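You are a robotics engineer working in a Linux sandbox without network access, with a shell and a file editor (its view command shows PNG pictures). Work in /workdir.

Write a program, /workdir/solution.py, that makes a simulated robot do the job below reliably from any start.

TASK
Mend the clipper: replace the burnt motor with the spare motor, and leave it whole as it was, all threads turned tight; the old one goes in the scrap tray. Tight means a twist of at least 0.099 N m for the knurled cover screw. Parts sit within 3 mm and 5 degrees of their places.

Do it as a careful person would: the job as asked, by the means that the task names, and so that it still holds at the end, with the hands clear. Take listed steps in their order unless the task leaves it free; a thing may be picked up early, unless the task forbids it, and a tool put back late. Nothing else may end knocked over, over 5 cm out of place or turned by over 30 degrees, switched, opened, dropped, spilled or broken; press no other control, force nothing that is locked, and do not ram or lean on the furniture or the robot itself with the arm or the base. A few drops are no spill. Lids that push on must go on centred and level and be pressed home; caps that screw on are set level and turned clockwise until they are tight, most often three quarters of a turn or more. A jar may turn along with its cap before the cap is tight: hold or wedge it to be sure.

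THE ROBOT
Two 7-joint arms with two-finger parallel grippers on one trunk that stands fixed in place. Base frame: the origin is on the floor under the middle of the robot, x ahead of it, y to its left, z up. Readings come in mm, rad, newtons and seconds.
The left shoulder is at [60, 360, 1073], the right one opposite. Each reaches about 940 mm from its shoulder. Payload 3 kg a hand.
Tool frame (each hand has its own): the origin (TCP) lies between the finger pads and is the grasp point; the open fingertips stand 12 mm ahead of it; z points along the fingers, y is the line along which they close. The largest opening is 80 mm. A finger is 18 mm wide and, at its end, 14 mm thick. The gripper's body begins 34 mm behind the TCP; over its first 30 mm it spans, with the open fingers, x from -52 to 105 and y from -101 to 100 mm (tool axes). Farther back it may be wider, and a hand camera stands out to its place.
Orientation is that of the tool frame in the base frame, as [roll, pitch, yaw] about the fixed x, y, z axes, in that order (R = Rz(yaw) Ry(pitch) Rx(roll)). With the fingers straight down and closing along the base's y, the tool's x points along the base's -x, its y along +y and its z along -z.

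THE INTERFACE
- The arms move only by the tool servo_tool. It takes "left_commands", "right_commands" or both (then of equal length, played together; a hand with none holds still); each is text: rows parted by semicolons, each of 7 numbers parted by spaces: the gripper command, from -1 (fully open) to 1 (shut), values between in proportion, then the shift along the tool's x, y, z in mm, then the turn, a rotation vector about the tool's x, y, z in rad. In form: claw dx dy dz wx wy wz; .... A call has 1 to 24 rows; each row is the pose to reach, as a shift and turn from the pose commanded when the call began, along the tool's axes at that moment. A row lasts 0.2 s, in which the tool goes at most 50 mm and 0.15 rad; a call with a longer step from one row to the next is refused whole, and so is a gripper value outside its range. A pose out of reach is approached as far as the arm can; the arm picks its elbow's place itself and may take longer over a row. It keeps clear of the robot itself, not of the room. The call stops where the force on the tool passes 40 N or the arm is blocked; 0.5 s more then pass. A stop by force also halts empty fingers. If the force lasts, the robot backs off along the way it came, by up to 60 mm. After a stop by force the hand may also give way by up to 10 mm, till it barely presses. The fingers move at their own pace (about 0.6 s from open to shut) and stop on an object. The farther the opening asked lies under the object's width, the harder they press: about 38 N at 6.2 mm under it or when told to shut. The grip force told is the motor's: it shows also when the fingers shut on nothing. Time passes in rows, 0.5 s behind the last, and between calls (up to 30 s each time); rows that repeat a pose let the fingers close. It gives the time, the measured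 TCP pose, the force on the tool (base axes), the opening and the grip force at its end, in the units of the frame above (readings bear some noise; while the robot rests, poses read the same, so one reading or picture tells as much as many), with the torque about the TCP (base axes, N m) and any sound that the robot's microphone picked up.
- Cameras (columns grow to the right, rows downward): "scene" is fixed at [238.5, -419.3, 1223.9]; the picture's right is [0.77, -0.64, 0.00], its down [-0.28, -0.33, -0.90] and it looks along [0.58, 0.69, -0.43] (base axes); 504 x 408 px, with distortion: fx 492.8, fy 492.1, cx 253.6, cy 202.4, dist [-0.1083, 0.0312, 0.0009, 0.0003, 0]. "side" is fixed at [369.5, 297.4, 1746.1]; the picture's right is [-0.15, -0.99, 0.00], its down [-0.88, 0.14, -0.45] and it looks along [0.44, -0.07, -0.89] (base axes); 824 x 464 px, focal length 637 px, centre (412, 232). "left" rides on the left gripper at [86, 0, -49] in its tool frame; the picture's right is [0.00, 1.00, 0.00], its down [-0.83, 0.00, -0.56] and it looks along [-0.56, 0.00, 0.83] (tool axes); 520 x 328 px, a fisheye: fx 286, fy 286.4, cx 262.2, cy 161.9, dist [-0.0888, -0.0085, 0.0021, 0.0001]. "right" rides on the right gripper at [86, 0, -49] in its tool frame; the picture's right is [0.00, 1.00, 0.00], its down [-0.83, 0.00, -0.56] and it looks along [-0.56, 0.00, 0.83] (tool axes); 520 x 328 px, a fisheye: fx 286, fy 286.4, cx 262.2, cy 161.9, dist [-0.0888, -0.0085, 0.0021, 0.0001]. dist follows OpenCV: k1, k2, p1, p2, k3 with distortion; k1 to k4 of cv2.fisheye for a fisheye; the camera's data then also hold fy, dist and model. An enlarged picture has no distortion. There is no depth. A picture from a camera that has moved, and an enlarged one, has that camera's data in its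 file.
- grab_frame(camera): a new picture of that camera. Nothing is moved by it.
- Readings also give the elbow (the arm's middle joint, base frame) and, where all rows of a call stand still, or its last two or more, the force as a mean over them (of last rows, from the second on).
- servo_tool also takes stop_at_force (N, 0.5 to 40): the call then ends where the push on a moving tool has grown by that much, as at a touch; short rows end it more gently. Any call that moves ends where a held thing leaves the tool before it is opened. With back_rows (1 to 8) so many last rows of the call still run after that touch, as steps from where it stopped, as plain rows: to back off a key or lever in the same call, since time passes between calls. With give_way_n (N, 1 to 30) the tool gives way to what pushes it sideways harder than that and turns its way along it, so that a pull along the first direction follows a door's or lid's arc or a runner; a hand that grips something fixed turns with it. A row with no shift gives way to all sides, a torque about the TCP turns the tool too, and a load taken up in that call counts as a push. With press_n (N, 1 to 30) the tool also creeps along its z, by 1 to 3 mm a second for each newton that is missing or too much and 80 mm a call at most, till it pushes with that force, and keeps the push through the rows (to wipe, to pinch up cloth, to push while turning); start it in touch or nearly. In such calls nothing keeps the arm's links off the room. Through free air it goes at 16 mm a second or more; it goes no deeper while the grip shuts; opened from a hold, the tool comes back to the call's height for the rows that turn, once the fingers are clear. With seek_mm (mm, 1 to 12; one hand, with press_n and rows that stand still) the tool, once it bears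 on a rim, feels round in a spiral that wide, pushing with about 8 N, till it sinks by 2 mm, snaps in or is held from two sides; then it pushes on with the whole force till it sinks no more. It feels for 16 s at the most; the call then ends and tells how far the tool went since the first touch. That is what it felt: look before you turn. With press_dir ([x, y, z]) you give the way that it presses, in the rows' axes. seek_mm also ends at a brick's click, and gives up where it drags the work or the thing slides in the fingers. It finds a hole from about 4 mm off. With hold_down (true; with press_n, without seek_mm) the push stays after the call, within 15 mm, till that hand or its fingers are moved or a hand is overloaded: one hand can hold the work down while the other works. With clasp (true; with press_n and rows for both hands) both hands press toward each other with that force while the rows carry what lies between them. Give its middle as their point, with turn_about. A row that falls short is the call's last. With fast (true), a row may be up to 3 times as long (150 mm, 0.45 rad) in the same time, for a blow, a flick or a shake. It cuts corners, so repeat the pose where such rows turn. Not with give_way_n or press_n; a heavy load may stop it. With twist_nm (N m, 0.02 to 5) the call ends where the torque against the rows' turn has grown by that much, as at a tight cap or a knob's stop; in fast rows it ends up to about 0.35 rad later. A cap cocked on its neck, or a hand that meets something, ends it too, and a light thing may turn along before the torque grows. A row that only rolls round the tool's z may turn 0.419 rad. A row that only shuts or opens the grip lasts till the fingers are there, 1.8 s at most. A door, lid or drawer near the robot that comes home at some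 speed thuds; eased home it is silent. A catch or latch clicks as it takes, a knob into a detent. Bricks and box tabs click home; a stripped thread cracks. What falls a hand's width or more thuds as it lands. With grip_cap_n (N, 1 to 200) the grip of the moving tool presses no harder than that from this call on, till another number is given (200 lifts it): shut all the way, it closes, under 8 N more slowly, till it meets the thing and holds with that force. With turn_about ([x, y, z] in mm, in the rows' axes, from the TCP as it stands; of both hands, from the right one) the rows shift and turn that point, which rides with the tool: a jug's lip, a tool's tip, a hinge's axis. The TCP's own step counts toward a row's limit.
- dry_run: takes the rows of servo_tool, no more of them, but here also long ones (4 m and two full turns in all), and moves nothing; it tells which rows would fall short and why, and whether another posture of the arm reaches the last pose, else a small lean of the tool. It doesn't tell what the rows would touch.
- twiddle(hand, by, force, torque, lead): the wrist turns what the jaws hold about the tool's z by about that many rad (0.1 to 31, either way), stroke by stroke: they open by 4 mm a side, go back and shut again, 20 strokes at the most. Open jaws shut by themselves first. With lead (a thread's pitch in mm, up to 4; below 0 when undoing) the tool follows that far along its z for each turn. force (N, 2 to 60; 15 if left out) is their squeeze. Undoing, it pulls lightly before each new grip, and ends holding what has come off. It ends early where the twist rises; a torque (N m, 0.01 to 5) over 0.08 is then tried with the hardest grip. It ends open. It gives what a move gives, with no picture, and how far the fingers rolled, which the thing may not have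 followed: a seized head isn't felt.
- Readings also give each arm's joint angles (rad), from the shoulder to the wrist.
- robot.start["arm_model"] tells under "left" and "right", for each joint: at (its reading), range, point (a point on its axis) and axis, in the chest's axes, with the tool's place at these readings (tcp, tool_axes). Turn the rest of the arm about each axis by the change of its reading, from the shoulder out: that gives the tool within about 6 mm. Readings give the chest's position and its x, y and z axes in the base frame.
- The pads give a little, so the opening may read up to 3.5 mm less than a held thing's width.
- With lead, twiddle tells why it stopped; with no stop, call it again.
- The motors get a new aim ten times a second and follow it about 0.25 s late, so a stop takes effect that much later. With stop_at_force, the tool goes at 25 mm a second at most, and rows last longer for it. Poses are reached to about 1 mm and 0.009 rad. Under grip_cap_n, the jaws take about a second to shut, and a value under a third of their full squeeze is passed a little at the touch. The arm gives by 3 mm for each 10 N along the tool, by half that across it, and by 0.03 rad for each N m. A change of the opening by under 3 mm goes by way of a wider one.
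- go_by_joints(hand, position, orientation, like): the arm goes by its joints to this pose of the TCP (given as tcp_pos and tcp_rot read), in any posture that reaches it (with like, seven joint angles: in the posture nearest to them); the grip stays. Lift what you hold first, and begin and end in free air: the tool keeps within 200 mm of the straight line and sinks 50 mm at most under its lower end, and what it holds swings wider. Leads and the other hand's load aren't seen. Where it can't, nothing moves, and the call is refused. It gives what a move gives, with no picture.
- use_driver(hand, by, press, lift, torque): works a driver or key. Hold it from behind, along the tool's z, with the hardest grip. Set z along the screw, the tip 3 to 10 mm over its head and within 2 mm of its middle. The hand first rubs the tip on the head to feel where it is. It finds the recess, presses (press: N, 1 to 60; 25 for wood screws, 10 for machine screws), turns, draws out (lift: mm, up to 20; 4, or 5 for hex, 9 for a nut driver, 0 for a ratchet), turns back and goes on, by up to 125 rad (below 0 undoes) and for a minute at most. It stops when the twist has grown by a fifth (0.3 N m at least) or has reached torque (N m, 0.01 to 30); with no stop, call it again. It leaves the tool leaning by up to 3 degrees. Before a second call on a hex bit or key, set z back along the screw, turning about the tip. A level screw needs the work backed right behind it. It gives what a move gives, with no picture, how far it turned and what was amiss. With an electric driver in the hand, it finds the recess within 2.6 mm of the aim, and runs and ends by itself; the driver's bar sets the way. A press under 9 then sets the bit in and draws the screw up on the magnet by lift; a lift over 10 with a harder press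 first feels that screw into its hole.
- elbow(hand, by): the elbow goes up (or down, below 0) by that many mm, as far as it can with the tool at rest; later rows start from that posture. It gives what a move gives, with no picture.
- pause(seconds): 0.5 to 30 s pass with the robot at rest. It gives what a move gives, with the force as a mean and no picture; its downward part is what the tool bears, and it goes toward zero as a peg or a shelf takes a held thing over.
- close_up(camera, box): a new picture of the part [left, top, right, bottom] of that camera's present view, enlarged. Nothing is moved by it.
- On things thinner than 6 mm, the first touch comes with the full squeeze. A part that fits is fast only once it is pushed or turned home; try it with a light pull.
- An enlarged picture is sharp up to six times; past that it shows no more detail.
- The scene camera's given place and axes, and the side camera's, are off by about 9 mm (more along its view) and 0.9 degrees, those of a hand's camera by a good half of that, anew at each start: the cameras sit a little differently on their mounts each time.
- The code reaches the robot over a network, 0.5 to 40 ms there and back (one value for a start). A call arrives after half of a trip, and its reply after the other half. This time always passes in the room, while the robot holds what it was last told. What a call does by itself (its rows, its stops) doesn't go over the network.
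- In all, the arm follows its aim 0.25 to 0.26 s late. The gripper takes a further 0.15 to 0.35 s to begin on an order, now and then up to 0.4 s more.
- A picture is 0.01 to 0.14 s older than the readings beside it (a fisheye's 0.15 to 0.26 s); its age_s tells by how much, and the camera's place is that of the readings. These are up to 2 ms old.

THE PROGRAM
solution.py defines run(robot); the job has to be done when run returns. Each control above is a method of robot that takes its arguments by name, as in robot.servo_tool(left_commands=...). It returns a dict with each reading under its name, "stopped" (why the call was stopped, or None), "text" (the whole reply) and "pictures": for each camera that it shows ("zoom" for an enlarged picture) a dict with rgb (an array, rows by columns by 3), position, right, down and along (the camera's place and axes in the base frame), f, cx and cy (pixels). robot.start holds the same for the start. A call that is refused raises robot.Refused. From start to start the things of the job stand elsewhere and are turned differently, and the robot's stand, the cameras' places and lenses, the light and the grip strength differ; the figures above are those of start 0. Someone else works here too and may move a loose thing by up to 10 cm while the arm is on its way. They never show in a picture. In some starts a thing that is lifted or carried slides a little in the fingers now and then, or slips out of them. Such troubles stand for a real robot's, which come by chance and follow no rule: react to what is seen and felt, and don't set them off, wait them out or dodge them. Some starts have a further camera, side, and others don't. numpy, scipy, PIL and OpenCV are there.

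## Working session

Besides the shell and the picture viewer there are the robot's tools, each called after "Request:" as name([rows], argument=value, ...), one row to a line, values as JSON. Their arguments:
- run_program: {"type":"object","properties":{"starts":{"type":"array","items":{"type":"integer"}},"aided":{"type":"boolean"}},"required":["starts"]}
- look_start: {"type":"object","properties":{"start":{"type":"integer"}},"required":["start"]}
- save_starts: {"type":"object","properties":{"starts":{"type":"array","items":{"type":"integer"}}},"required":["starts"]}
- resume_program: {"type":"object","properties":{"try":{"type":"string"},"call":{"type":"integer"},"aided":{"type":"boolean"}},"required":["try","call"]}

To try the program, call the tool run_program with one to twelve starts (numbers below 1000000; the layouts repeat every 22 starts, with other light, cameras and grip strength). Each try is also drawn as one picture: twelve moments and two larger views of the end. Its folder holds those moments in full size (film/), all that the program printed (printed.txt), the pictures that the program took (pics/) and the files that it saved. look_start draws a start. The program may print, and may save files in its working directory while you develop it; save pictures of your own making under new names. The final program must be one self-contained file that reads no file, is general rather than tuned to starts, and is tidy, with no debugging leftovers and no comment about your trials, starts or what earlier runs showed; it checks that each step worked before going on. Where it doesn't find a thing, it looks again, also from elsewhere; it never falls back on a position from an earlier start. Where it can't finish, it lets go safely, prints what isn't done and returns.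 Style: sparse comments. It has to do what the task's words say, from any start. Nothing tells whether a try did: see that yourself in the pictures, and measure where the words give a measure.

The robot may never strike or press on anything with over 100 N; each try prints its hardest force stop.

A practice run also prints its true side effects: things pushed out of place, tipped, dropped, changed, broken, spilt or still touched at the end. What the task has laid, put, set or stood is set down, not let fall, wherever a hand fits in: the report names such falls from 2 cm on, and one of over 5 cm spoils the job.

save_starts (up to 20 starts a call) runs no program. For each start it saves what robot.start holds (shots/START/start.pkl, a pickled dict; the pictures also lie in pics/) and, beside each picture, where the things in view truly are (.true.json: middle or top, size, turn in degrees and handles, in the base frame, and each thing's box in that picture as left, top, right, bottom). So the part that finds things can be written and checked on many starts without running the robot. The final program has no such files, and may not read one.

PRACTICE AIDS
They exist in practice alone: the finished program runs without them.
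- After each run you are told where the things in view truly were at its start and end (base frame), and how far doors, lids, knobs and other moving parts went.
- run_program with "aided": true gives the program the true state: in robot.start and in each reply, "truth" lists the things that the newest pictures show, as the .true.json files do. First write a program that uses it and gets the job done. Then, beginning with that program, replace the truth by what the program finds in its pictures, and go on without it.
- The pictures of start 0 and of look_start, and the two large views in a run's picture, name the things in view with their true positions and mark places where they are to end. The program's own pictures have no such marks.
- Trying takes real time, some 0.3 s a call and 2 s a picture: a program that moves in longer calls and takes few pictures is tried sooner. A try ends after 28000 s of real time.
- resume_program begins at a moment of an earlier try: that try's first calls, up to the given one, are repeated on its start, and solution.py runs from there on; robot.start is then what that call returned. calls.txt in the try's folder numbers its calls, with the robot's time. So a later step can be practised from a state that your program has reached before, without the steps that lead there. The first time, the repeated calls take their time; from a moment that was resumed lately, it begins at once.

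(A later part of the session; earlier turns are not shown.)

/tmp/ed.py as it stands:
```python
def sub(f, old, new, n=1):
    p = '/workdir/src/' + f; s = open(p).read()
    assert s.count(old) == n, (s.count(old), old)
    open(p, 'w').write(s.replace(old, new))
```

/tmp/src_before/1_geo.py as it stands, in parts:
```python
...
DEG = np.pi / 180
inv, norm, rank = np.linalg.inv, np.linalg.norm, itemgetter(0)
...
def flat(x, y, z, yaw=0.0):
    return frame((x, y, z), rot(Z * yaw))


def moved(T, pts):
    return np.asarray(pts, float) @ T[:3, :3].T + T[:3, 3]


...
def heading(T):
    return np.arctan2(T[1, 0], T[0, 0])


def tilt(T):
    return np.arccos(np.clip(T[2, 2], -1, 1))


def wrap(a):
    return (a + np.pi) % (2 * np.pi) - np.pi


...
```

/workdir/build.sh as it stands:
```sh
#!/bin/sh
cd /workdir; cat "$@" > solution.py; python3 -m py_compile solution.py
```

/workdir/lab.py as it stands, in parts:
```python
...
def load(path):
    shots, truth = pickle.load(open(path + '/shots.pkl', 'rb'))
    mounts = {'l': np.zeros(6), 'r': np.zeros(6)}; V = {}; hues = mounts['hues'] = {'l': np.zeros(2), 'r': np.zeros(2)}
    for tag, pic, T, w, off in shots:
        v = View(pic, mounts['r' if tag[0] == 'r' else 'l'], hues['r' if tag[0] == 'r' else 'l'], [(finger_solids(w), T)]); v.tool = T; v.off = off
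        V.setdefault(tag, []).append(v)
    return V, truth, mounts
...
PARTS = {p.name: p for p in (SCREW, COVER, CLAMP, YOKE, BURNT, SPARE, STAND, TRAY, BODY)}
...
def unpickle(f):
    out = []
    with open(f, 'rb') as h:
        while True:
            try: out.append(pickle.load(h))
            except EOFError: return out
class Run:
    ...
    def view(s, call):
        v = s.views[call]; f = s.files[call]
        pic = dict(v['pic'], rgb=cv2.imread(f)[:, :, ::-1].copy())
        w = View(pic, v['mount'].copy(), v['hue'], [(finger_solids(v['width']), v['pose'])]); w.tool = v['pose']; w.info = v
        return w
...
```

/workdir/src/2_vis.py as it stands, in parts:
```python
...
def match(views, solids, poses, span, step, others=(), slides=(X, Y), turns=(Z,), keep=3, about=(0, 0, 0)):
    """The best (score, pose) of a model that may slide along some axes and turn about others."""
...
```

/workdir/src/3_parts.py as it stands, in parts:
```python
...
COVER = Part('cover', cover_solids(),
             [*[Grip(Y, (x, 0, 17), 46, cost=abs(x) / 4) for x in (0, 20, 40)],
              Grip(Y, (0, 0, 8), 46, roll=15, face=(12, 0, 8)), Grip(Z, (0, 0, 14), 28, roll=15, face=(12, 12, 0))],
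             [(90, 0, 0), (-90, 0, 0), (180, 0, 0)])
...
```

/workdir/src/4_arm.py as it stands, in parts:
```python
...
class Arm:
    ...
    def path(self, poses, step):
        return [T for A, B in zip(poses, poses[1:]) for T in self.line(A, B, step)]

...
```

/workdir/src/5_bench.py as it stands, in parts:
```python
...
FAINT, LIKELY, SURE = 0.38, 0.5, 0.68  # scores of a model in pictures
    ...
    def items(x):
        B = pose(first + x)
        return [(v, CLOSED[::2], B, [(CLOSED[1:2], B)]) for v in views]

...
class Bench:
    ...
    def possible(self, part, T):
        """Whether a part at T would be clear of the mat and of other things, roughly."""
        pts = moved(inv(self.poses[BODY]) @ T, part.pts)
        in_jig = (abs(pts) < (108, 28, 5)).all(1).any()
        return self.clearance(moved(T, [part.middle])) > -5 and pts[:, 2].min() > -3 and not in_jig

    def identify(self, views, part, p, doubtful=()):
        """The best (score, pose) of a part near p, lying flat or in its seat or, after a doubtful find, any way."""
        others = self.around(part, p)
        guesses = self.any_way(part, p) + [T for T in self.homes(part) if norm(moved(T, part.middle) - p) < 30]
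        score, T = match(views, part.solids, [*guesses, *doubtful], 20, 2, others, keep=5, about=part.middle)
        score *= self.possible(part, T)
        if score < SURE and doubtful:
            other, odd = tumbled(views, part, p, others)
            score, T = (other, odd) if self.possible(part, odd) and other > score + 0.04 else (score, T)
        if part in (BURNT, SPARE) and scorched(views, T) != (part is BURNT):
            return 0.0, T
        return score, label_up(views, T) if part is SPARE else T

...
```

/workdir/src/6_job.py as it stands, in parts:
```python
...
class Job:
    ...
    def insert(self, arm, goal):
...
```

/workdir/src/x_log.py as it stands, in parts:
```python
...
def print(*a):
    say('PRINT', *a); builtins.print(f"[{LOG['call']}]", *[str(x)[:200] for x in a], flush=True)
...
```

```bash
cd /workdir && ./lg 051 17 222 262 175 | grep -v ' j left\| j right'; echo ------; ./lg 051 4 168 200 175 | grep -v ' j left\| j right'; echo -----; ./lg 051 1 255 334 175 | grep -v ' j left\| j right'
```

```text
[228 430] jaws right 0 left [771.5 -0.9 911.3] w 45.3 F [0. 0.3 -0.9] j [-0.44 1.55 1.25 1.29 0.42 0.78 -0.43] right [809.8 -23.5 910.8] w 45.0 F [-0.5 -0.4 -0.3] j [-0.18 1.3
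[230 431] jaws left 70 left [771.6 -0.9 911.3] w 70.3 F [0.8 -0.4 0.9] j [-0.44 1.55 1.25 1.29 0.42 0.78 -0.43] right [809.8 -23.4 910.8] w 45.0 F [-0.4 -0.1 -0.4] j [-0.18 1.
[233 440] parked left [-0.42 -0.47 0.26 2.56 0.13 1.04 -0.27]
[234 444] passed to right w 45.0 grasp [43.37 -0.6 16.95]
[234 444] plan cover none
[234 444] plan cover 77: right grasp [43.37 -0.6 16.95] lean 20 yaw -91 goal [725. -95. 742.3] -90 spare 108 hand 42
[234 444] put cover between tcp [724.25 -138.37 759.26]
[237 453] ! right [723.8 -139.1 759.] w 45.0 touch 
[241 456] see recheck cover 0.40 at [724.28 -95.33 756.93] yaw -90.9 tilt 0.0 true [725.0, -95.0, 757.0] 89.0 tilt 0 pic 241
[241 456] hunt cover
[242 461] parked right [0.14 -0.48 -0.27 2.57 -0.14 1.04 -0.03]
[248 471] see identify cover 0.74 at [725.38 -95.19 756.93] yaw 89.3 tilt 0.0 true [725.0, -95.0, 757.0] 89.0 tilt 0 pic 248
[248 471] PRINT cover: it is not seen upright in its place
[248 471] plan cover none
[248 471] plan cover 29: left grasp [20. 0. 17.] lean 10 yaw 90 goal [740. 190. 742.3] -90 spare 77 hand 14
[248 471] pick left cover
[251 484] see recheck cover 0.71 at [725.04 -95.49 756.93] yaw 89.4 tilt 0.0 true [725.0, -95.0, 757.0] 89.0 tilt 0 pic 251
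[257 491] holds w 45.0 grip 49.0 at [724.4 -75.1 759.4]
[258 492] put cover between tcp [739.93 169.62 759.4]
[262 504] ! left [740.5 170.2 758.6] w 45.0 touch 
------
[169 290] see recheck cover 0.36 at [568.89 281.34 756.7] yaw -90.1 tilt 0.0 true [569.0, 239.0, 757.0] -90.0 tilt 0 pic 169
[169 290] hunt cover
[175 300] see identify cover 0.43 at [568.93 285.31 756.7] yaw -90.0 tilt 0.0 true [569.0, 239.0, 757.0] -90.0 tilt 0 pic 175
[175 300] spots [571.66 305.09 750.7] [559.66 305.09 783.7] [571.66 281.09 768.7] true [569.0, 239.0, 757.0] -90.0 tilt 0 [172, 175]
[182 320] see identify cover 0.51 at [568.74 260.46 756.7] yaw -89.8 tilt 0.0 true [569.0, 239.0, 757.0] -90.0 tilt 0 pic 182
[182 320] see tumbled cover 0.47 at [568.34 280.6 746.41] yaw 90.3 tilt 179.6 true [569.0, 239.0, 757.0] -90.0 tilt 0 pic 182
[188 354] see identify cover 0.76 at [569.02 238.87 756.7] yaw -89.7 tilt 0.0 true [569.0, 239.0, 757.0] -90.0 tilt 0 pic 188
[188 354] PRINT harness: it was not where it had been
[188 354] plan cover 2: left grasp [0. 0. 17.] lean 0 yaw -90 goal [569.02 238.87 742.08] -90 spare 266 hand 23
[188 354] pick left cover
[191 365] see recheck cover 0.72 at [568.78 239.39 756.7] yaw -89.8 tilt 0.0 true [569.0, 239.0, 757.0] -90.0 tilt 0 pic 191
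[196 372] holds w 45.2 grip 39.5 at [568.5 239.2 757.9]
[197 373] pass_cover
-----
[256 483] see recheck cover 0.70 at [710.14 444.59 756.81] yaw -89.6 tilt 180.0 true [710.0, 445.0, 756.0] 90.0 tilt 179 pic 256
[261 490] holds w 45.3 grip 44.8 at [710.1 444.2 763.3]
[262 491] pass_cover
[263 494] ! left [712.1 324.8 829.5] w 0.0 the held thing left the tool; the commanded pose is now the measured one 
[264 495] hunt cover
[273 508] see identify cover 0.86 at [711.29 404.73 756.81] yaw -82.1 tilt 180.0 true [711.0, 405.0, 756.0] 98.0 tilt 179 pic 273
[273 508] PRINT cover: it slipped from the fingers
[273 508] plan cover 38: left grasp [0. 0. 8.] lean 0 yaw -82 goal [711.29 404.73 771.43] -82 spare 140 hand 42
[273 508] pick left cover
[276 518] see recheck cover 0.68 at [711.22 404.29 756.81] yaw -81.6 tilt 180.0 true [711.0, 405.0, 756.0] 98.0 tilt 179 pic 276
[281 525] holds w 45.9 grip 44.9 at [710.9 403.9 763.7]
[282 526] pass_cover
[290 551] jaws right 0 left [720.5 -0.2 911.2] w 45.9 F [1.1 -0.7 -1.] j [-0.54 1.42 1.19 1.55 0.65 0.7 -0.61] right [679.1 -10.5 910.5] w 45.0 F [-0.1 0. 0.2] j [-0.35 0.99 0
[292 552] jaws left 70 left [720.5 -0.2 911.2] w 70.5 F [-0.4 -0.1 -0.1] j [-0.54 1.42 1.19 1.55 0.65 0.7 -0.61] right [679.2 -10.5 910.3] w 45.0 F [0.8 0.1 -0.4] j [-0.35 0.9
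[295 560] parked left [-0.37 -0.47 0.21 2.57 0.1 1.03 -0.24]
[296 564] passed to right w 45.0 grasp [-41.23 -0.71 17.56]
[296 564] plan cover none
[296 564] plan cover 70: right grasp [-41.23 -0.71 17.56] lean 0 yaw 90 goal [680. 100. 742.18] 90 spare 44 hand 24
[296 564] put cover between tcp [680.73 58.77 759.74]
[299 572] ! right [680.4 58.2 761.4] w 45.0 touch 
[303 576] see recheck cover 0.49 at [680.42 99.44 756.81] yaw 90.1 tilt 0.0 true [680.0, 99.0, 757.0] -90.0 tilt 0 pic 303
[303 576] hunt cover
[304 580] parked right [-0.06 -0.45 -0.09 2.56 -0.04 1.03 -0.13]
[310 590] see identify cover 0.88 at [680.28 98.29 756.81] yaw -89.7 tilt 0.0 true [680.0, 99.0, 757.0] -90.0 tilt 0 pic 310
[310 590] PRINT cover: it is not seen upright in its place
[310 590] plan cover 2: left grasp [0. 0. 17.] lean 0 yaw -90 goal [789.76 169.94 763.18] -90 spare 42 hand 28
[310 590] pick left cover
[313 602] see recheck cover 0.78 at [680.44 98.08 756.81] yaw -89.8 tilt 0.0 true [680.0, 99.0, 757.0] -90.0 tilt 0 pic 313
[320 610] holds w 45.2 grip 44.4 at [680.7 98.4 758.8]
[321 611] put cover seat tcp [789.76 170.26 779.8]
[324 616] see check_grasp cover 0.74 at [790.6 169.08 803.24] yaw -90.0 tilt 0.1 true [791.0, 170.0, 804.0] -90.0 tilt 0 pic 324
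[324 616] slid; grasp now [-0.33 -0. 21.09] w 45.2
[328 621] ! left [789.1 170.3 783.9] w 45.2 touch 
[329 622] ! left [789.2 170.3 783.8] w 45.2 touch 
[333 626] see recheck cover 0.61 at [789.2 169.52 777.81] yaw -90.0 tilt 0.0 true [789.0, 171.0, 778.0] -90.0 tilt 0 pic 333
[334 630] parked left [-0.66 -0.52 0.48 2.57 0.26 1.06 -0.37]
[334 630] PRINT The clipper is mended.
[334 630] end
```

```bash
cd /workdir && cat > /tmp/e2.py <<'E'
import sys; sys.path.insert(0, '/tmp')
from ed import sub
sub('5_bench.py', """keep=5, about=part.middle)
        score *= self.possible(part, T)
""", """keep=5, about=part.middle)
        if part is COVER and score < SURE:  # its sides fit anywhere along its length, either way round
            guesses = [T @ flat(x, 0, 0, yaw) for x in range(-80, 81, 10) for yaw in (0, np.pi) if not yaw or level(T)]
            score, T = max((score, T), match(views, part.solids, guesses, 6, 2, others, about=part.middle), key=rank)
        score *= self.possible(part, T)
""".replace(" if not yaw or level(T)", ""))
E
python3 /tmp/e2.py; cat > /tmp/fi.py <<'E'
from lab import *
for run, st in [(51, 4), (50, 17), (50, 4), (51, 17), (51, 1), (51, 9)]:
    R = Run(run, st)
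    z, poses, card, mat = pickle.load(open(R.dir + '/bench.pkl', 'rb'))
    for f in unpickle(R.dir + '/finds.pkl'):
        if f['part'] != 'cover' or len(f['calls']) > 2: continue
        b = Bench(); b.z, b.card, b.mat = z, card, mat; b.poses = {PARTS[n]: T for n, T in f['poses'].items()}
        t0 = time.time(); s, T = b.identify([R.view(c) for c in f['calls']], COVER, f['p']); t = f['truth']
        print(run, st, f['calls'], f"{s:.2f}", t and f"p off {norm(f['p'] - t['centre']):.0f} found off {norm(moved(T, COVER.middle) - t['centre']):.0f} dyaw {abs(wrap(heading(T) - t['yaw'] * DEG)) / DEG:.0f} tilt {tilt(T) / DEG:.0f}/{t['tilt']}", f'{time.time() - t0:.0f}s', flush=True)
E
timeout 570 ./py /tmp/fi.py
```

```text
51 4 [172, 175] 0.84 p off 75 found off 1 dyaw 0 tilt 0/0 12s
51 4 [185, 188] 0.76 p off 21 found off 0 dyaw 0 tilt 0/0 9s
51 4 [222, 225] 0.79 p off 10 found off 1 dyaw 0 tilt 180/179 16s
51 4 [231, 234] 0.81 p off 6 found off 1 dyaw 180 tilt 180/179 16s
51 4 [266, 269] 0.76 p off 1 found off 0 dyaw 0 tilt 0/0 16s
50 17 [185, 188] 0.70 p off 7 found off 1 dyaw 0 tilt 0/0 11s
50 17 [198, 201] 0.65 p off 8 found off 1 dyaw 0 tilt 0/0 15s
50 17 [211, 214] 0.00 p off 193 found off 177 dyaw 174 tilt 180/0 15s
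50 17 [234, 237] 0.00 p off 253 found off 214 dyaw 9 tilt 180/0 20s
50 17 [247, 250] 0.00 p off 232 found off 208 dyaw 10 tilt 90/0 19s
50 17 [260, 263] 0.00 p off 208 found off 219 dyaw 171 tilt 0/0 21s
50 17 [273, 276] 0.00 p off 175 found off 189 dyaw 170 tilt 180/0 22s
50 4 [190, 193] 0.79 p off 10 found off 1 dyaw 179 tilt 180/179 16s
50 4 [221, 224] 0.79 p off 13 found off 1 dyaw 180 tilt 180/179 19s
50 4 [237, 240] 0.82 p off 6 found off 1 dyaw 0 tilt 180/179 18s
50 4 [273, 276] 0.76 p off 1 found off 1 dyaw 0 tilt 0/0 14s
50 4 [289, 292] 0.79 p off 7 found off 1 dyaw 0 tilt 0/0 17s
50 4 [302, 305] 0.00 p off 105 found off 100 dyaw 179 tilt 180/0 21s
50 4 [325, 328] 0.00 p off 113 found off 94 dyaw 179 tilt 90/0 20s
50 4 [338, 341] 0.00 p off 116 found off 93 dyaw 2 tilt 90/0 19s
50 4 [351, 354] 0.00 p off 95 found off 96 dyaw 180 tilt 180/0 21s
50 4 [379, 382] 0.31 p off 57 found off 39 dyaw 173 tilt 90/0 18s
50 4 [392, 395] 0.77 p off 2 found off 1 dyaw 0 tilt 0/0 15s
51 17 [200, 203] 0.77 p off 12 found off 1 dyaw 1 tilt 180/179 17s
51 17 [209, 212] 0.77 p off 21 found off 1 dyaw 179 tilt 180/179 17s
51 17 [245, 248] 0.74 p off 0 found off 0 dyaw 0 tilt 0/0 11s
51 17 [269, 272] 0.75 p off 1 found off 1 dyaw 0 tilt 0/0 10s
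51 1 [171, 174] 0.24 p off 64 found off 58 dyaw 152 tilt 0/0 12s
51 1 [180, 183] 0.85 p off 16 found off 1 dyaw 0 tilt 0/0 15s
51 1 [218, 221] 0.84 p off 10 found off 1 dyaw 180 tilt 180/179 17s
51 1 [241, 244] 0.82 p off 13 found off 1 dyaw 0 tilt 180/179 16s
51 1 [250, 253] 0.88 p off 6 found off 1 dyaw 180 tilt 180/179 13s
51 1 [270, 273] 0.86 p off 10 found off 1 dyaw 180 tilt 180/179 16s
51 1 [307, 310] 0.88 p off 1 found off 1 dyaw 0 tilt 0/0 18s
51 9 [209, 212] 0.79 p off 6 found off 1 dyaw 1 tilt 180/179 12s
```

```bash
cd /workdir && ./build.sh src/[0-9]_*.py && awk 'length > 120 {print FILENAME": "FNR": "length}' solution.py; grep -n "truth\|open(\|pickle\|LOG\|say(" solution.py; python3 -m pyflakes solution.py 2>&1 | head; wc solution.py; timeout 300 python3 mock.py 5 | tail -3; cp solution.py old/solution_052.py; cp -r src old/src_ctx11b
```

```text
python3.13: No module named pyflakes
 1773 10951 84777 solution.py
arc -70 70
The clipper is mended.
calls 237 time 423
```

Request:
run_program(starts=[220,221,222,223,224,225,226,227,228,229,230,231], aided=false)

```text
start 220: the program ran to its end; ended at 787 s after 468 calls; force stops 0; side effects: none; picture: runs/052_start220/film.png
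truly, at the start (base frame, mm): spare motor middle [762.0, -89.0, 752.0], turned 55.0 degrees; clipper cover middle [790.0, 220.0, 778.0], turned -90.0 degrees; knurled cover screw middle [790.0, 234.0, 790.0], turned -90.0 degrees; scrap tray top [876.0, 8.0, 746.0], turned 37.0 degrees; hair clipper body middle [790.0, 205.0, 768.0], turned -90.0 degrees; scrap tray middle [876.0, 8.0, 753.0], turned 37.0 degrees
truly, at the end (base frame, mm): spare motor middle [791.0, 194.0, 764.0], turned -88.0 degrees; clipper cover middle [791.0, 218.0, 778.0], turned -90.0 degrees; knurled cover screw middle [790.0, 232.0, 790.0], turned -41.0 degrees; burnt motor middle [863.0, -2.0, 756.0], turned -23.0 degrees; scrap tray top [875.0, 7.0, 746.0], turned 38.0 degrees
The clipper is mended.

start 221: the program ran to its end; ended at 796 s after 508 calls; force stops 0; side effects: none; picture: runs/052_start221/film.png
truly, at the start (base frame, mm): spare motor middle [702.0, -48.0, 752.0], turned -44.0 degrees; clipper cover middle [790.0, 170.0, 778.0], turned -90.0 degrees; knurled cover screw middle [790.0, 184.0, 790.0], turned -90.0 degrees; scrap tray top [750.0, -175.0, 746.0], turned -90.0 degrees; scrap tray middle [750.0, -175.0, 753.0], turned -90.0 degrees
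truly, at the end (base frame, mm): spare motor middle [791.0, 146.0, 764.0], turned -89.0 degrees; clipper cover middle [790.0, 170.0, 778.0], turned -90.0 degrees; knurled cover screw middle [790.0, 184.0, 790.0], turned -10.0 degrees; burnt motor middle [746.0, -176.0, 756.0], turned -106.0 degrees; scrap tray top [750.0, -175.0, 746.0], turned -90.0 degrees
The clipper is mended.

start 222: the program ran to its end; ended at 773 s after 474 calls; force stops 0; side effects: none; picture: runs/052_start222/film.png
truly, at the start (base frame, mm): spare motor middle [754.0, -106.0, 752.0], turned 39.0 degrees; clipper cover middle [690.0, 120.0, 778.0], turned -90.0 degrees; knurled cover screw middle [690.0, 134.0, 790.0], turned -90.0 degrees; scrap tray top [637.0, -168.0, 746.0], turned 34.0 degrees; scrap tray middle [637.0, -168.0, 753.0], turned 34.0 degrees; hair clipper body middle [690.0, 105.0, 768.0], turned -90.0 degrees
truly, at the end (base frame, mm): spare motor middle [690.0, 96.0, 764.0], turned -90.0 degrees; clipper cover middle [690.0, 119.0, 778.0], turned -90.0 degrees; knurled cover screw middle [690.0, 134.0, 790.0], turned -3.0 degrees; burnt motor middle [637.0, -167.0, 756.0], turned -86.0 degrees; scrap tray top [637.0, -168.0, 746.0], turned 34.0 degrees; leaflet middle [821.0, 452.0, 875.0], turned -91.0 degrees; scrap tray middle [637.0, -168.0, 753.0], turned 34.0 degrees
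The clipper is mended.

start 223: the program ran to its end; ended at 787 s after 449 calls; force stops 0; side effects: none; picture: runs/052_start223/film.png
truly, at the start (base frame, mm): spare motor middle [770.0, -101.0, 752.0], turned 162.0 degrees; clipper cover middle [740.0, 70.0, 778.0], turned -90.0 degrees; knurled cover screw middle [740.0, 84.0, 790.0], turned -90.0 degrees; scrap tray top [787.0, -212.0, 746.0], turned -173.0 degrees; scrap tray middle [787.0, -212.0, 753.0], turned -173.0 degrees; hair clipper body middle [740.0, 55.0, 768.0], turned -90.0 degrees; insulating tape middle [920.0, -470.0, 749.0], turned -90.0 degrees
truly, at the end (base frame, mm): spare motor middle [740.0, 44.0, 764.0], turned -89.0 degrees; clipper cover middle [740.0, 68.0, 778.0], turned -90.0 degrees; knurled cover screw middle [740.0, 82.0, 790.0], turned -23.0 degrees; burnt motor middle [787.0, -212.0, 756.0], turned -128.0 degrees; scrap tray top [787.0, -212.0, 746.0], turned -173.0 degrees
The clipper is mended.

start 224: the program ran to its end; ended at 723 s after 434 calls; force stops 0; side effects: none; picture: runs/052_start224/film.png
truly, at the start (base frame, mm): spare motor middle [782.0, 45.0, 752.0], turned 5.0 degrees; clipper cover middle [690.0, 120.0, 778.0], turned -90.0 degrees; knurled cover screw middle [690.0, 134.0, 790.0], turned -90.0 degrees; scrap tray top [644.0, -102.0, 746.0], turned -26.0 degrees; scrap tray middle [644.0, -102.0, 753.0], turned -26.0 degrees; hair clipper body middle [690.0, 105.0, 768.0], turned -90.0 degrees; leaflet middle [839.0, 401.0, 875.0], turned -89.0 degrees
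truly, at the end (base frame, mm): spare motor middle [690.0, 94.0, 764.0], turned -89.0 degrees; clipper cover middle [690.0, 118.0, 778.0], turned -90.0 degrees; knurled cover screw middle [690.0, 132.0, 790.0], turned 50.0 degrees; burnt motor middle [646.0, -102.0, 756.0], turned -86.0 degrees; scrap tray top [644.0, -102.0, 746.0], turned -26.0 degrees; leaflet middle [839.0, 401.0, 875.0], turned -89.0 degrees
The clipper is mended.

start 225: the program ran to its end; ended at 827 s after 498 calls; force stops 0; side effects: none; picture: runs/052_start225/film.png
truly, at the start (base frame, mm): spare motor middle [805.0, 10.0, 752.0], turned 121.0 degrees; clipper cover middle [690.0, 120.0, 778.0], turned -90.0 degrees; knurled cover screw middle [690.0, 134.0, 790.0], turned -90.0 degrees; scrap tray top [602.0, -99.0, 746.0], turned -173.0 degrees; scrap tray middle [602.0, -99.0, 753.0], turned -173.0 degrees; hair clipper body middle [690.0, 105.0, 768.0], turned -90.0 degrees; insulating tape middle [870.0, -420.0, 749.0], turned -90.0 degrees
truly, at the end (base frame, mm): spare motor middle [690.0, 94.0, 764.0], turned -89.0 degrees; clipper cover middle [690.0, 118.0, 778.0], turned -90.0 degrees; knurled cover screw middle [690.0, 132.0, 790.0], turned -3.0 degrees; burnt motor middle [602.0, -100.0, 756.0], turned -83.0 degrees; scrap tray top [602.0, -99.0, 746.0], turned -173.0 degrees
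yoke: something is in its way
The clipper is mended.

start 226: the program ran to its end; ended at 793 s after 478 calls; force stops 0; side effects: none; picture: runs/052_start226/film.png
truly, at the start (base frame, mm): spare motor middle [836.0, -51.0, 752.0], turned -61.0 degrees; clipper cover middle [790.0, 170.0, 778.0], turned -90.0 degrees; knurled cover screw middle [790.0, 184.0, 790.0], turned -90.0 degrees; scrap tray top [750.0, -175.0, 746.0], turned -90.0 degrees; scrap tray middle [750.0, -175.0, 753.0], turned -90.0 degrees; hair clipper body middle [790.0, 155.0, 768.0], turned -90.0 degrees
truly, at the end (base frame, mm): spare motor middle [791.0, 144.0, 764.0], turned -89.0 degrees; clipper cover middle [790.0, 168.0, 778.0], turned -90.0 degrees; knurled cover screw middle [790.0, 182.0, 790.0], turned -12.0 degrees; burnt motor middle [750.0, -174.0, 756.0], turned -105.0 degrees; scrap tray top [750.0, -175.0, 746.0], turned -90.0 degrees
The clipper is mended.

start 227: the program ran to its end; ended at 798 s after 456 calls; force stops 0; side effects: none; picture: runs/052_start227/film.png
truly, at the start (base frame, mm): spare motor middle [671.0, 52.0, 752.0], turned 66.0 degrees; clipper cover middle [790.0, 120.0, 778.0], turned -90.0 degrees; knurled cover screw middle [790.0, 134.0, 790.0], turned -90.0 degrees; scrap tray top [750.0, -225.0, 746.0], turned -90.0 degrees; scrap tray middle [750.0, -225.0, 753.0], turned -90.0 degrees; hair clipper body middle [790.0, 105.0, 768.0], turned -90.0 degrees; leaflet middle [908.0, 471.0, 875.0], turned -82.0 degrees
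truly, at the end (base frame, mm): spare motor middle [790.0, 96.0, 764.0], turned -89.0 degrees; clipper cover middle [790.0, 120.0, 778.0], turned -90.0 degrees; knurled cover screw middle [790.0, 134.0, 790.0], turned -32.0 degrees; burnt motor middle [750.0, -226.0, 756.0], turned -135.0 degrees; scrap tray top [750.0, -225.0, 746.0], turned -90.0 degrees
The clipper is mended.

start 228: the program ran to its end; ended at 777 s after 487 calls; force stops 0; side effects: none; picture: runs/052_start228/film.png
truly, at the start (base frame, mm): spare motor middle [847.0, -69.0, 752.0], turned -131.0 degrees; clipper cover middle [790.0, 120.0, 778.0], turned -90.0 degrees; knurled cover screw middle [790.0, 134.0, 790.0], turned -90.0 degrees; scrap tray top [707.0, -67.0, 746.0], turned -85.0 degrees; hair clipper body middle [790.0, 105.0, 768.0], turned -90.0 degrees; scrap tray middle [707.0, -67.0, 753.0], turned -85.0 degrees; leaflet middle [940.0, 344.0, 875.0], turned -91.0 degrees
truly, at the end (base frame, mm): spare motor middle [790.0, 94.0, 764.0], turned -89.0 degrees; clipper cover middle [790.0, 118.0, 778.0], turned -90.0 degrees; knurled cover screw middle [790.0, 132.0, 790.0], turned 44.0 degrees; burnt motor middle [707.0, -67.0, 756.0], turned -115.0 degrees; scrap tray top [707.0, -67.0, 746.0], turned -85.0 degrees
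The clipper is mended.

start 229: the program ran to its end; ended at 782 s after 473 calls; force stops 0; side effects: none; picture: runs/052_start229/film.png
truly, at the start (base frame, mm): spare motor middle [661.0, 40.0, 752.0], turned -111.0 degrees; clipper cover middle [790.0, 120.0, 778.0], turned -90.0 degrees; knurled cover screw middle [790.0, 134.0, 790.0], turned -90.0 degrees; scrap tray top [750.0, -225.0, 746.0], turned -90.0 degrees; leaflet middle [933.0, 446.0, 875.0], turned -92.0 degrees; scrap tray middle [750.0, -225.0, 753.0], turned -90.0 degrees; hair clipper body middle [790.0, 105.0, 768.0], turned -90.0 degrees
truly, at the end (base frame, mm): spare motor middle [790.0, 95.0, 764.0], turned -89.0 degrees; clipper cover middle [790.0, 119.0, 778.0], turned -90.0 degrees; knurled cover screw middle [790.0, 133.0, 790.0], turned -23.0 degrees; burnt motor middle [748.0, -226.0, 756.0], turned -135.0 degrees; scrap tray top [750.0, -225.0, 746.0], turned -90.0 degrees
The clipper is mended.

start 230: the program ran to its end; ended at 729 s after 466 calls; force stops 0; side effects: none; picture: runs/052_start230/film.png
truly, at the start (base frame, mm): spare motor middle [563.0, 87.0, 752.0], turned -107.0 degrees; clipper cover middle [690.0, 120.0, 778.0], turned -90.0 degrees; knurled cover screw middle [690.0, 134.0, 790.0], turned -90.0 degrees; scrap tray top [650.0, -225.0, 746.0], turned -90.0 degrees; hair clipper body middle [690.0, 105.0, 768.0], turned -90.0 degrees; scrap tray middle [650.0, -225.0, 753.0], turned -90.0 degrees; leaflet middle [845.0, 462.0, 875.0], turned -91.0 degrees
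truly, at the end (base frame, mm): spare motor middle [690.0, 96.0, 764.0], turned -90.0 degrees; clipper cover middle [690.0, 120.0, 778.0], turned -90.0 degrees; knurled cover screw middle [690.0, 134.0, 790.0], turned -23.0 degrees; burnt motor middle [647.0, -210.0, 756.0], turned -45.0 degrees; scrap tray top [650.0, -225.0, 746.0], turned -90.0 degrees; scrap tray middle [650.0, -225.0, 753.0], turned -90.0 degrees
The clipper is mended.

start 231: the program ran to its end; ended at 790 s after 500 calls; force stops 0; side effects: none; picture: runs/052_start231/film.png
truly, at the start (base frame, mm): spare motor middle [758.0, -29.0, 752.0], turned 112.0 degrees; clipper cover middle [690.0, 120.0, 778.0], turned -90.0 degrees; knurled cover screw middle [690.0, 134.0, 790.0], turned -90.0 degrees; scrap tray top [639.0, -84.0, 746.0], turned 34.0 degrees; scrap tray middle [639.0, -84.0, 753.0], turned 34.0 degrees; hair clipper body middle [690.0, 105.0, 768.0], turned -90.0 degrees; leaflet middle [832.0, 408.0, 875.0], turned -89.0 degrees
truly, at the end (base frame, mm): spare motor middle [690.0, 96.0, 764.0], turned -88.0 degrees; clipper cover middle [690.0, 120.0, 778.0], turned -90.0 degrees; knurled cover screw middle [690.0, 134.0, 790.0], turned -5.0 degrees; burnt motor middle [638.0, -83.0, 756.0], turned -86.0 degrees; scrap tray top [639.0, -84.0, 746.0], turned 34.0 degrees; leaflet middle [832.0, 408.0, 875.0], turned -89.0 degrees
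The clipper is mended.
```

View /workdir/runs/052_start225/film.png

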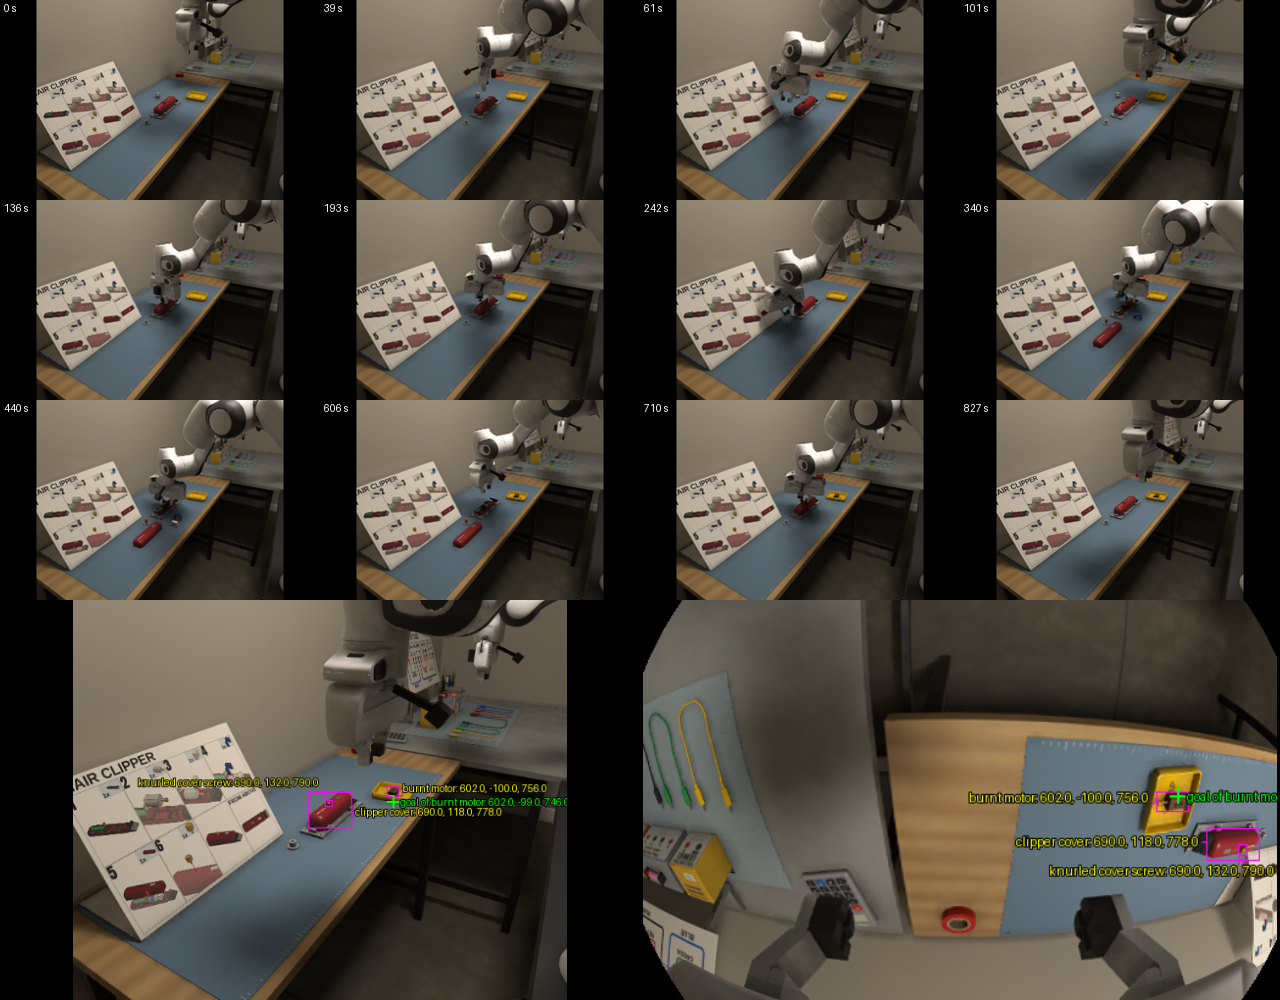

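```bash
cd /workdir; ls runs/052_start225 runs/052_start225/film; ls runs/052_start225/pics | wc -l; head -5 runs/052_start225/calls.txt | cut -c1-250; for s in 220 221 222 223 224 225 226 227 228 229 230 231; do echo $s; grep -n twiddle runs/052_start$s/calls.txt | cut -c1-220; done
```

```text
runs/052_start225:
calls.txt
film
film.png
pics
printed.txt
solution.py

runs/052_start225/film:
00_0s.png
01_39s.png
02_61s.png
03_101s.png
04_136s.png
05_193s.png
06_242s.png
07_340s.png
08_440s.png
09_606s.png
10_710s.png
11_827s.png
146
1 2.8 s servo_tool
2 4.3 s servo_tool
3 5.3 s pause
4 5.4 s grab_frame
5 9.6 s servo_tool
220
452:452 756.0 s twiddle
459:459 773.8 s twiddle
221
496:496 767.0 s twiddle
499:499 781.9 s twiddle
222
462:462 743.6 s twiddle
465:465 758.8 s twiddle
223
433:433 754.2 s twiddle
440:440 772.7 s twiddle
224
422:422 694.2 s twiddle
425:425 709.1 s twiddle
225
486:486 796.3 s twiddle
489:489 813.3 s twiddle
226
466:466 763.1 s twiddle
469:469 778.6 s twiddle
227
433:433 738.2 s twiddle
436:436 748.8 s twiddle
441:441 766.8 s twiddle
447:447 783.6 s twiddle
228
475:475 749.0 s twiddle
478:478 763.9 s twiddle
229
459:459 750.9 s twiddle
464:464 767.5 s twiddle
230
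453:453 697.9 s twiddle
457:457 714.6 s twiddle
231
488:488 761.3 s twiddle
491:491 776.7 s twiddle
```

```bash
cd /workdir && ls runs/052_start225/pics | grep png | tail -16 | tr '\n' ' '; cat mont.py; F=""; for s in 220 221 222 223 224 225 226 227 228 229 230 231; do F="$F $(ls runs/052_start$s/pics/*zoom.png | tail -11 | head -1)"; done; echo $F; python3 mont.py v/a.png 4 400 $F
```

```text
382_zoom.png 386_zoom.png 389_zoom.png 399_zoom.png 409_zoom.png 413_zoom.png 416_zoom.png 419_zoom.png 429_zoom.png 443_zoom.png 446_zoom.png 456_zoom.png 463_zoom.png 467_zoom.png 545_zoom.png 548_zoom.png import sys, cv2, numpy as np
# mont.py out cols width files...
out, cols, w = sys.argv[1], int(sys.argv[2]), int(sys.argv[3])
ims=[]
for f in sys.argv[4:]:
    im=cv2.imread(f); im=cv2.resize(im,(w,int(w*im.shape[0]/im.shape[1])),interpolation=cv2.INTER_AREA if im.shape[1]>w else cv2.INTER_CUBIC)
    cv2.putText(im,f.split('/')[-1][:-4],(3,14),0,0.45,(0,255,255),1); ims.append(im)
rows=[]
for i in range(0,len(ims),cols):
    r=ims[i:i+cols]; h=max(x.shape[0] for x in r)
    c=np.zeros((h,w*cols,3),np.uint8)
    for j,x in enumerate(r): c[:x.shape[0],j*w:(j+1)*w]=x
    rows.append(c)
cv2.imwrite(out,np.vstack(rows))
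runs/052_start220/pics/398_zoom.png runs/052_start221/pics/418_zoom.png runs/052_start222/pics/403_zoom.png runs/052_start223/pics/380_zoom.png runs/052_start224/pics/371_zoom.png runs/052_start225/pics/413_zoom.png runs/052_start226/pics/420_zoom.png runs/052_start227/pics/378_zoom.png runs/052_start228/pics/391_zoom.png runs/052_start229/pics/400_zoom.png runs/052_start230/pics/370_zoom.png runs/052_start231/pics/423_zoom.png
```

View /workdir/v/a.png

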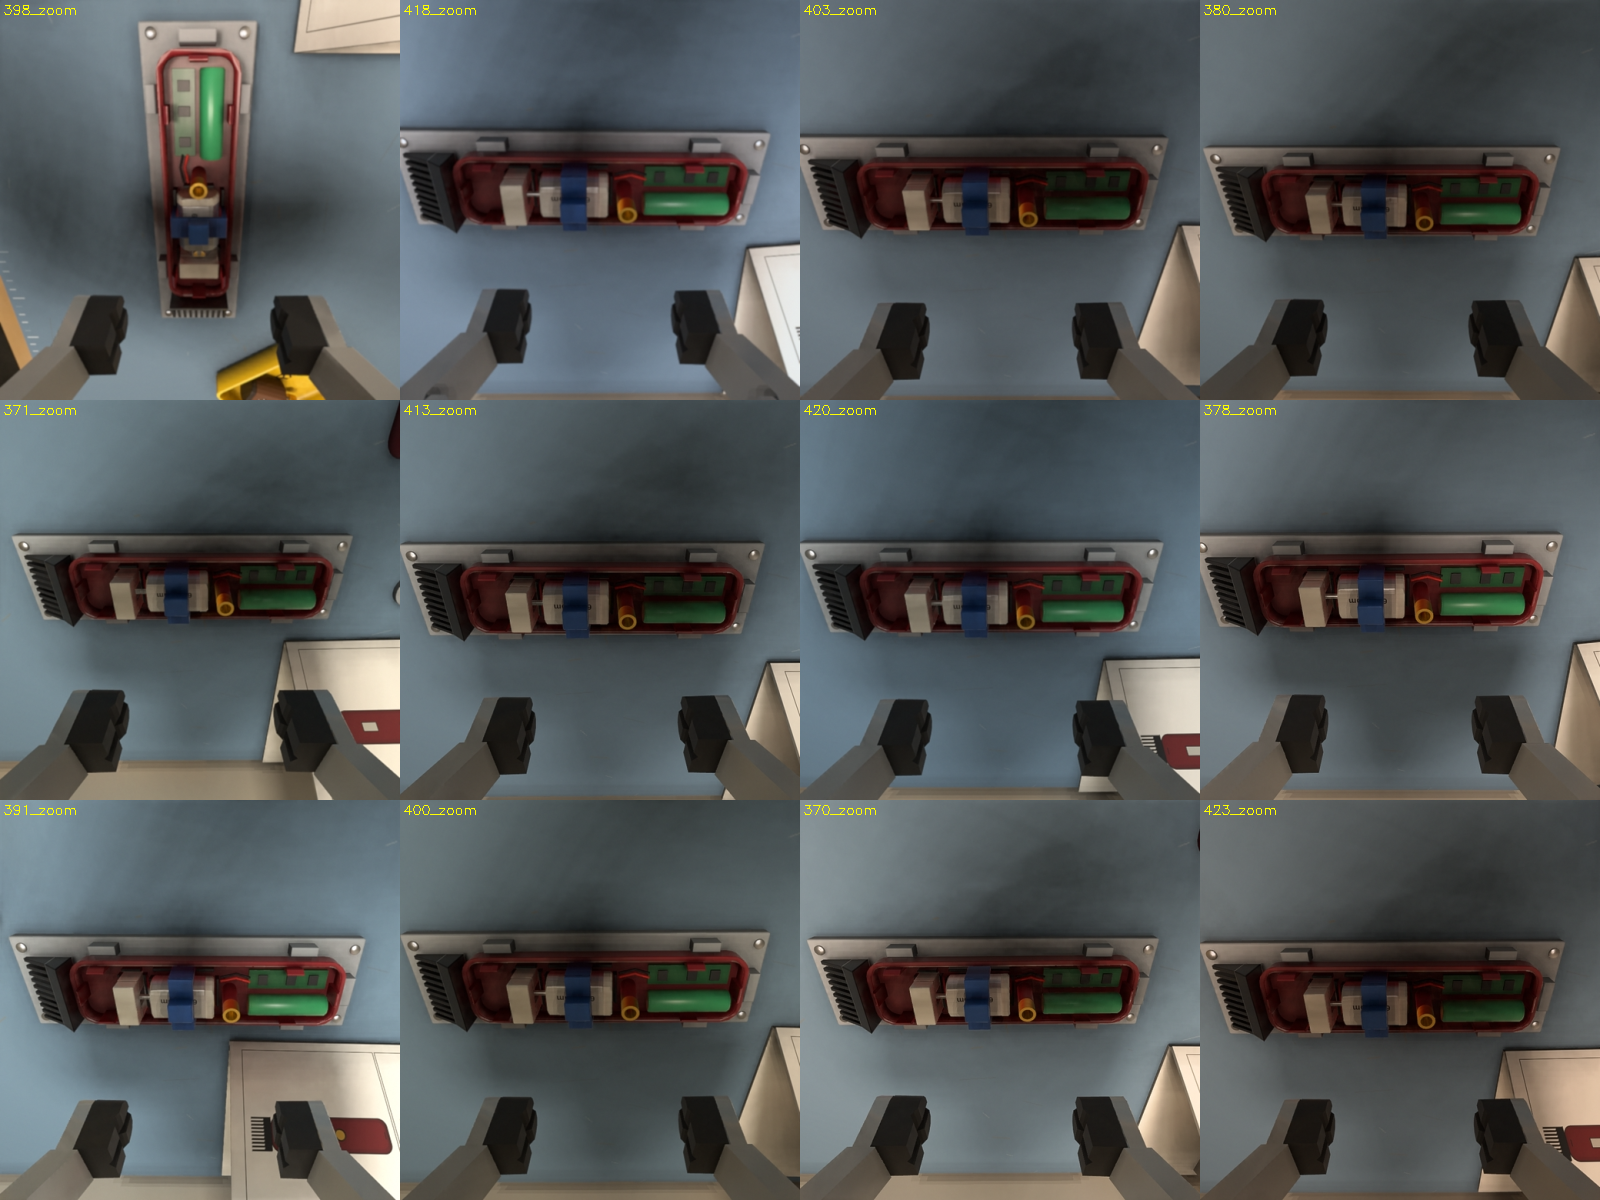

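```bash
cd /workdir && awk '$2>300 && $2<440 && /close_up|grab/' runs/052_start225/calls.txt | tr '\n' ';'; ls runs/052_start225/pics | grep png | tr '\n' ' '
```

```text
195 326.1 s close_up;198 330.3 s close_up;212 348.9 s close_up;216 354.9 s close_up;219 357.6 s close_up;222 362.3 s close_up;225 365.1 s close_up;228 370.5 s close_up;231 384.5 s close_up;235 393.3 s close_up;243 426.5 s close_up;246 432.5 s close_up;000_left.png 000_right.png 000_scene.png 000_side.png 005_left.png 009_left.png 012_zoom.png 016_zoom.png 020_zoom.png 024_zoom.png 027_zoom.png 031_zoom.png 041_zoom.png 045_zoom.png 049_zoom.png 053_zoom.png 057_zoom.png 061_zoom.png 066_zoom.png 069_right.png 072_zoom.png 076_zoom.png 079_zoom.png 084_zoom.png 165_zoom.png 171_zoom.png 175_zoom.png 192_zoom.png 195_zoom.png 199_zoom.png 202_zoom.png 230_zoom.png 233_zoom.png 248_zoom.png 252_zoom.png 256_zoom.png 259_zoom.png 262_zoom.png 265_zoom.png 269_zoom.png 273_zoom.png 282_zoom.png 285_zoom.png 297_zoom.png 303_zoom.png 306_zoom.png 310_zoom.png 313_zoom.png 327_zoom.png 331_zoom.png 341_zoom.png 349_zoom.png 352_zoom.png 355_zoom.png 358_zoom.png 370_zoom.png 379_zoom.png 382_zoom.png 386_zoom.png 389_zoom.png 399_zoom.png 409_zoom.png 413_zoom.png 416_zoom.png 419_zoom.png 429_zoom.png 443_zoom.png 446_zoom.png 456_zoom.png 463_zoom.png 467_zoom.png 545_zoom.png 548_zoom.png 
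```

```bash
cd /workdir && P=runs/052_start225/pics; python3 mont.py v/a.png 4 380 $P/{230,233,248,252,256,259,262,265,269,273,282,285}_zoom.png
```

```text
(no output)
```

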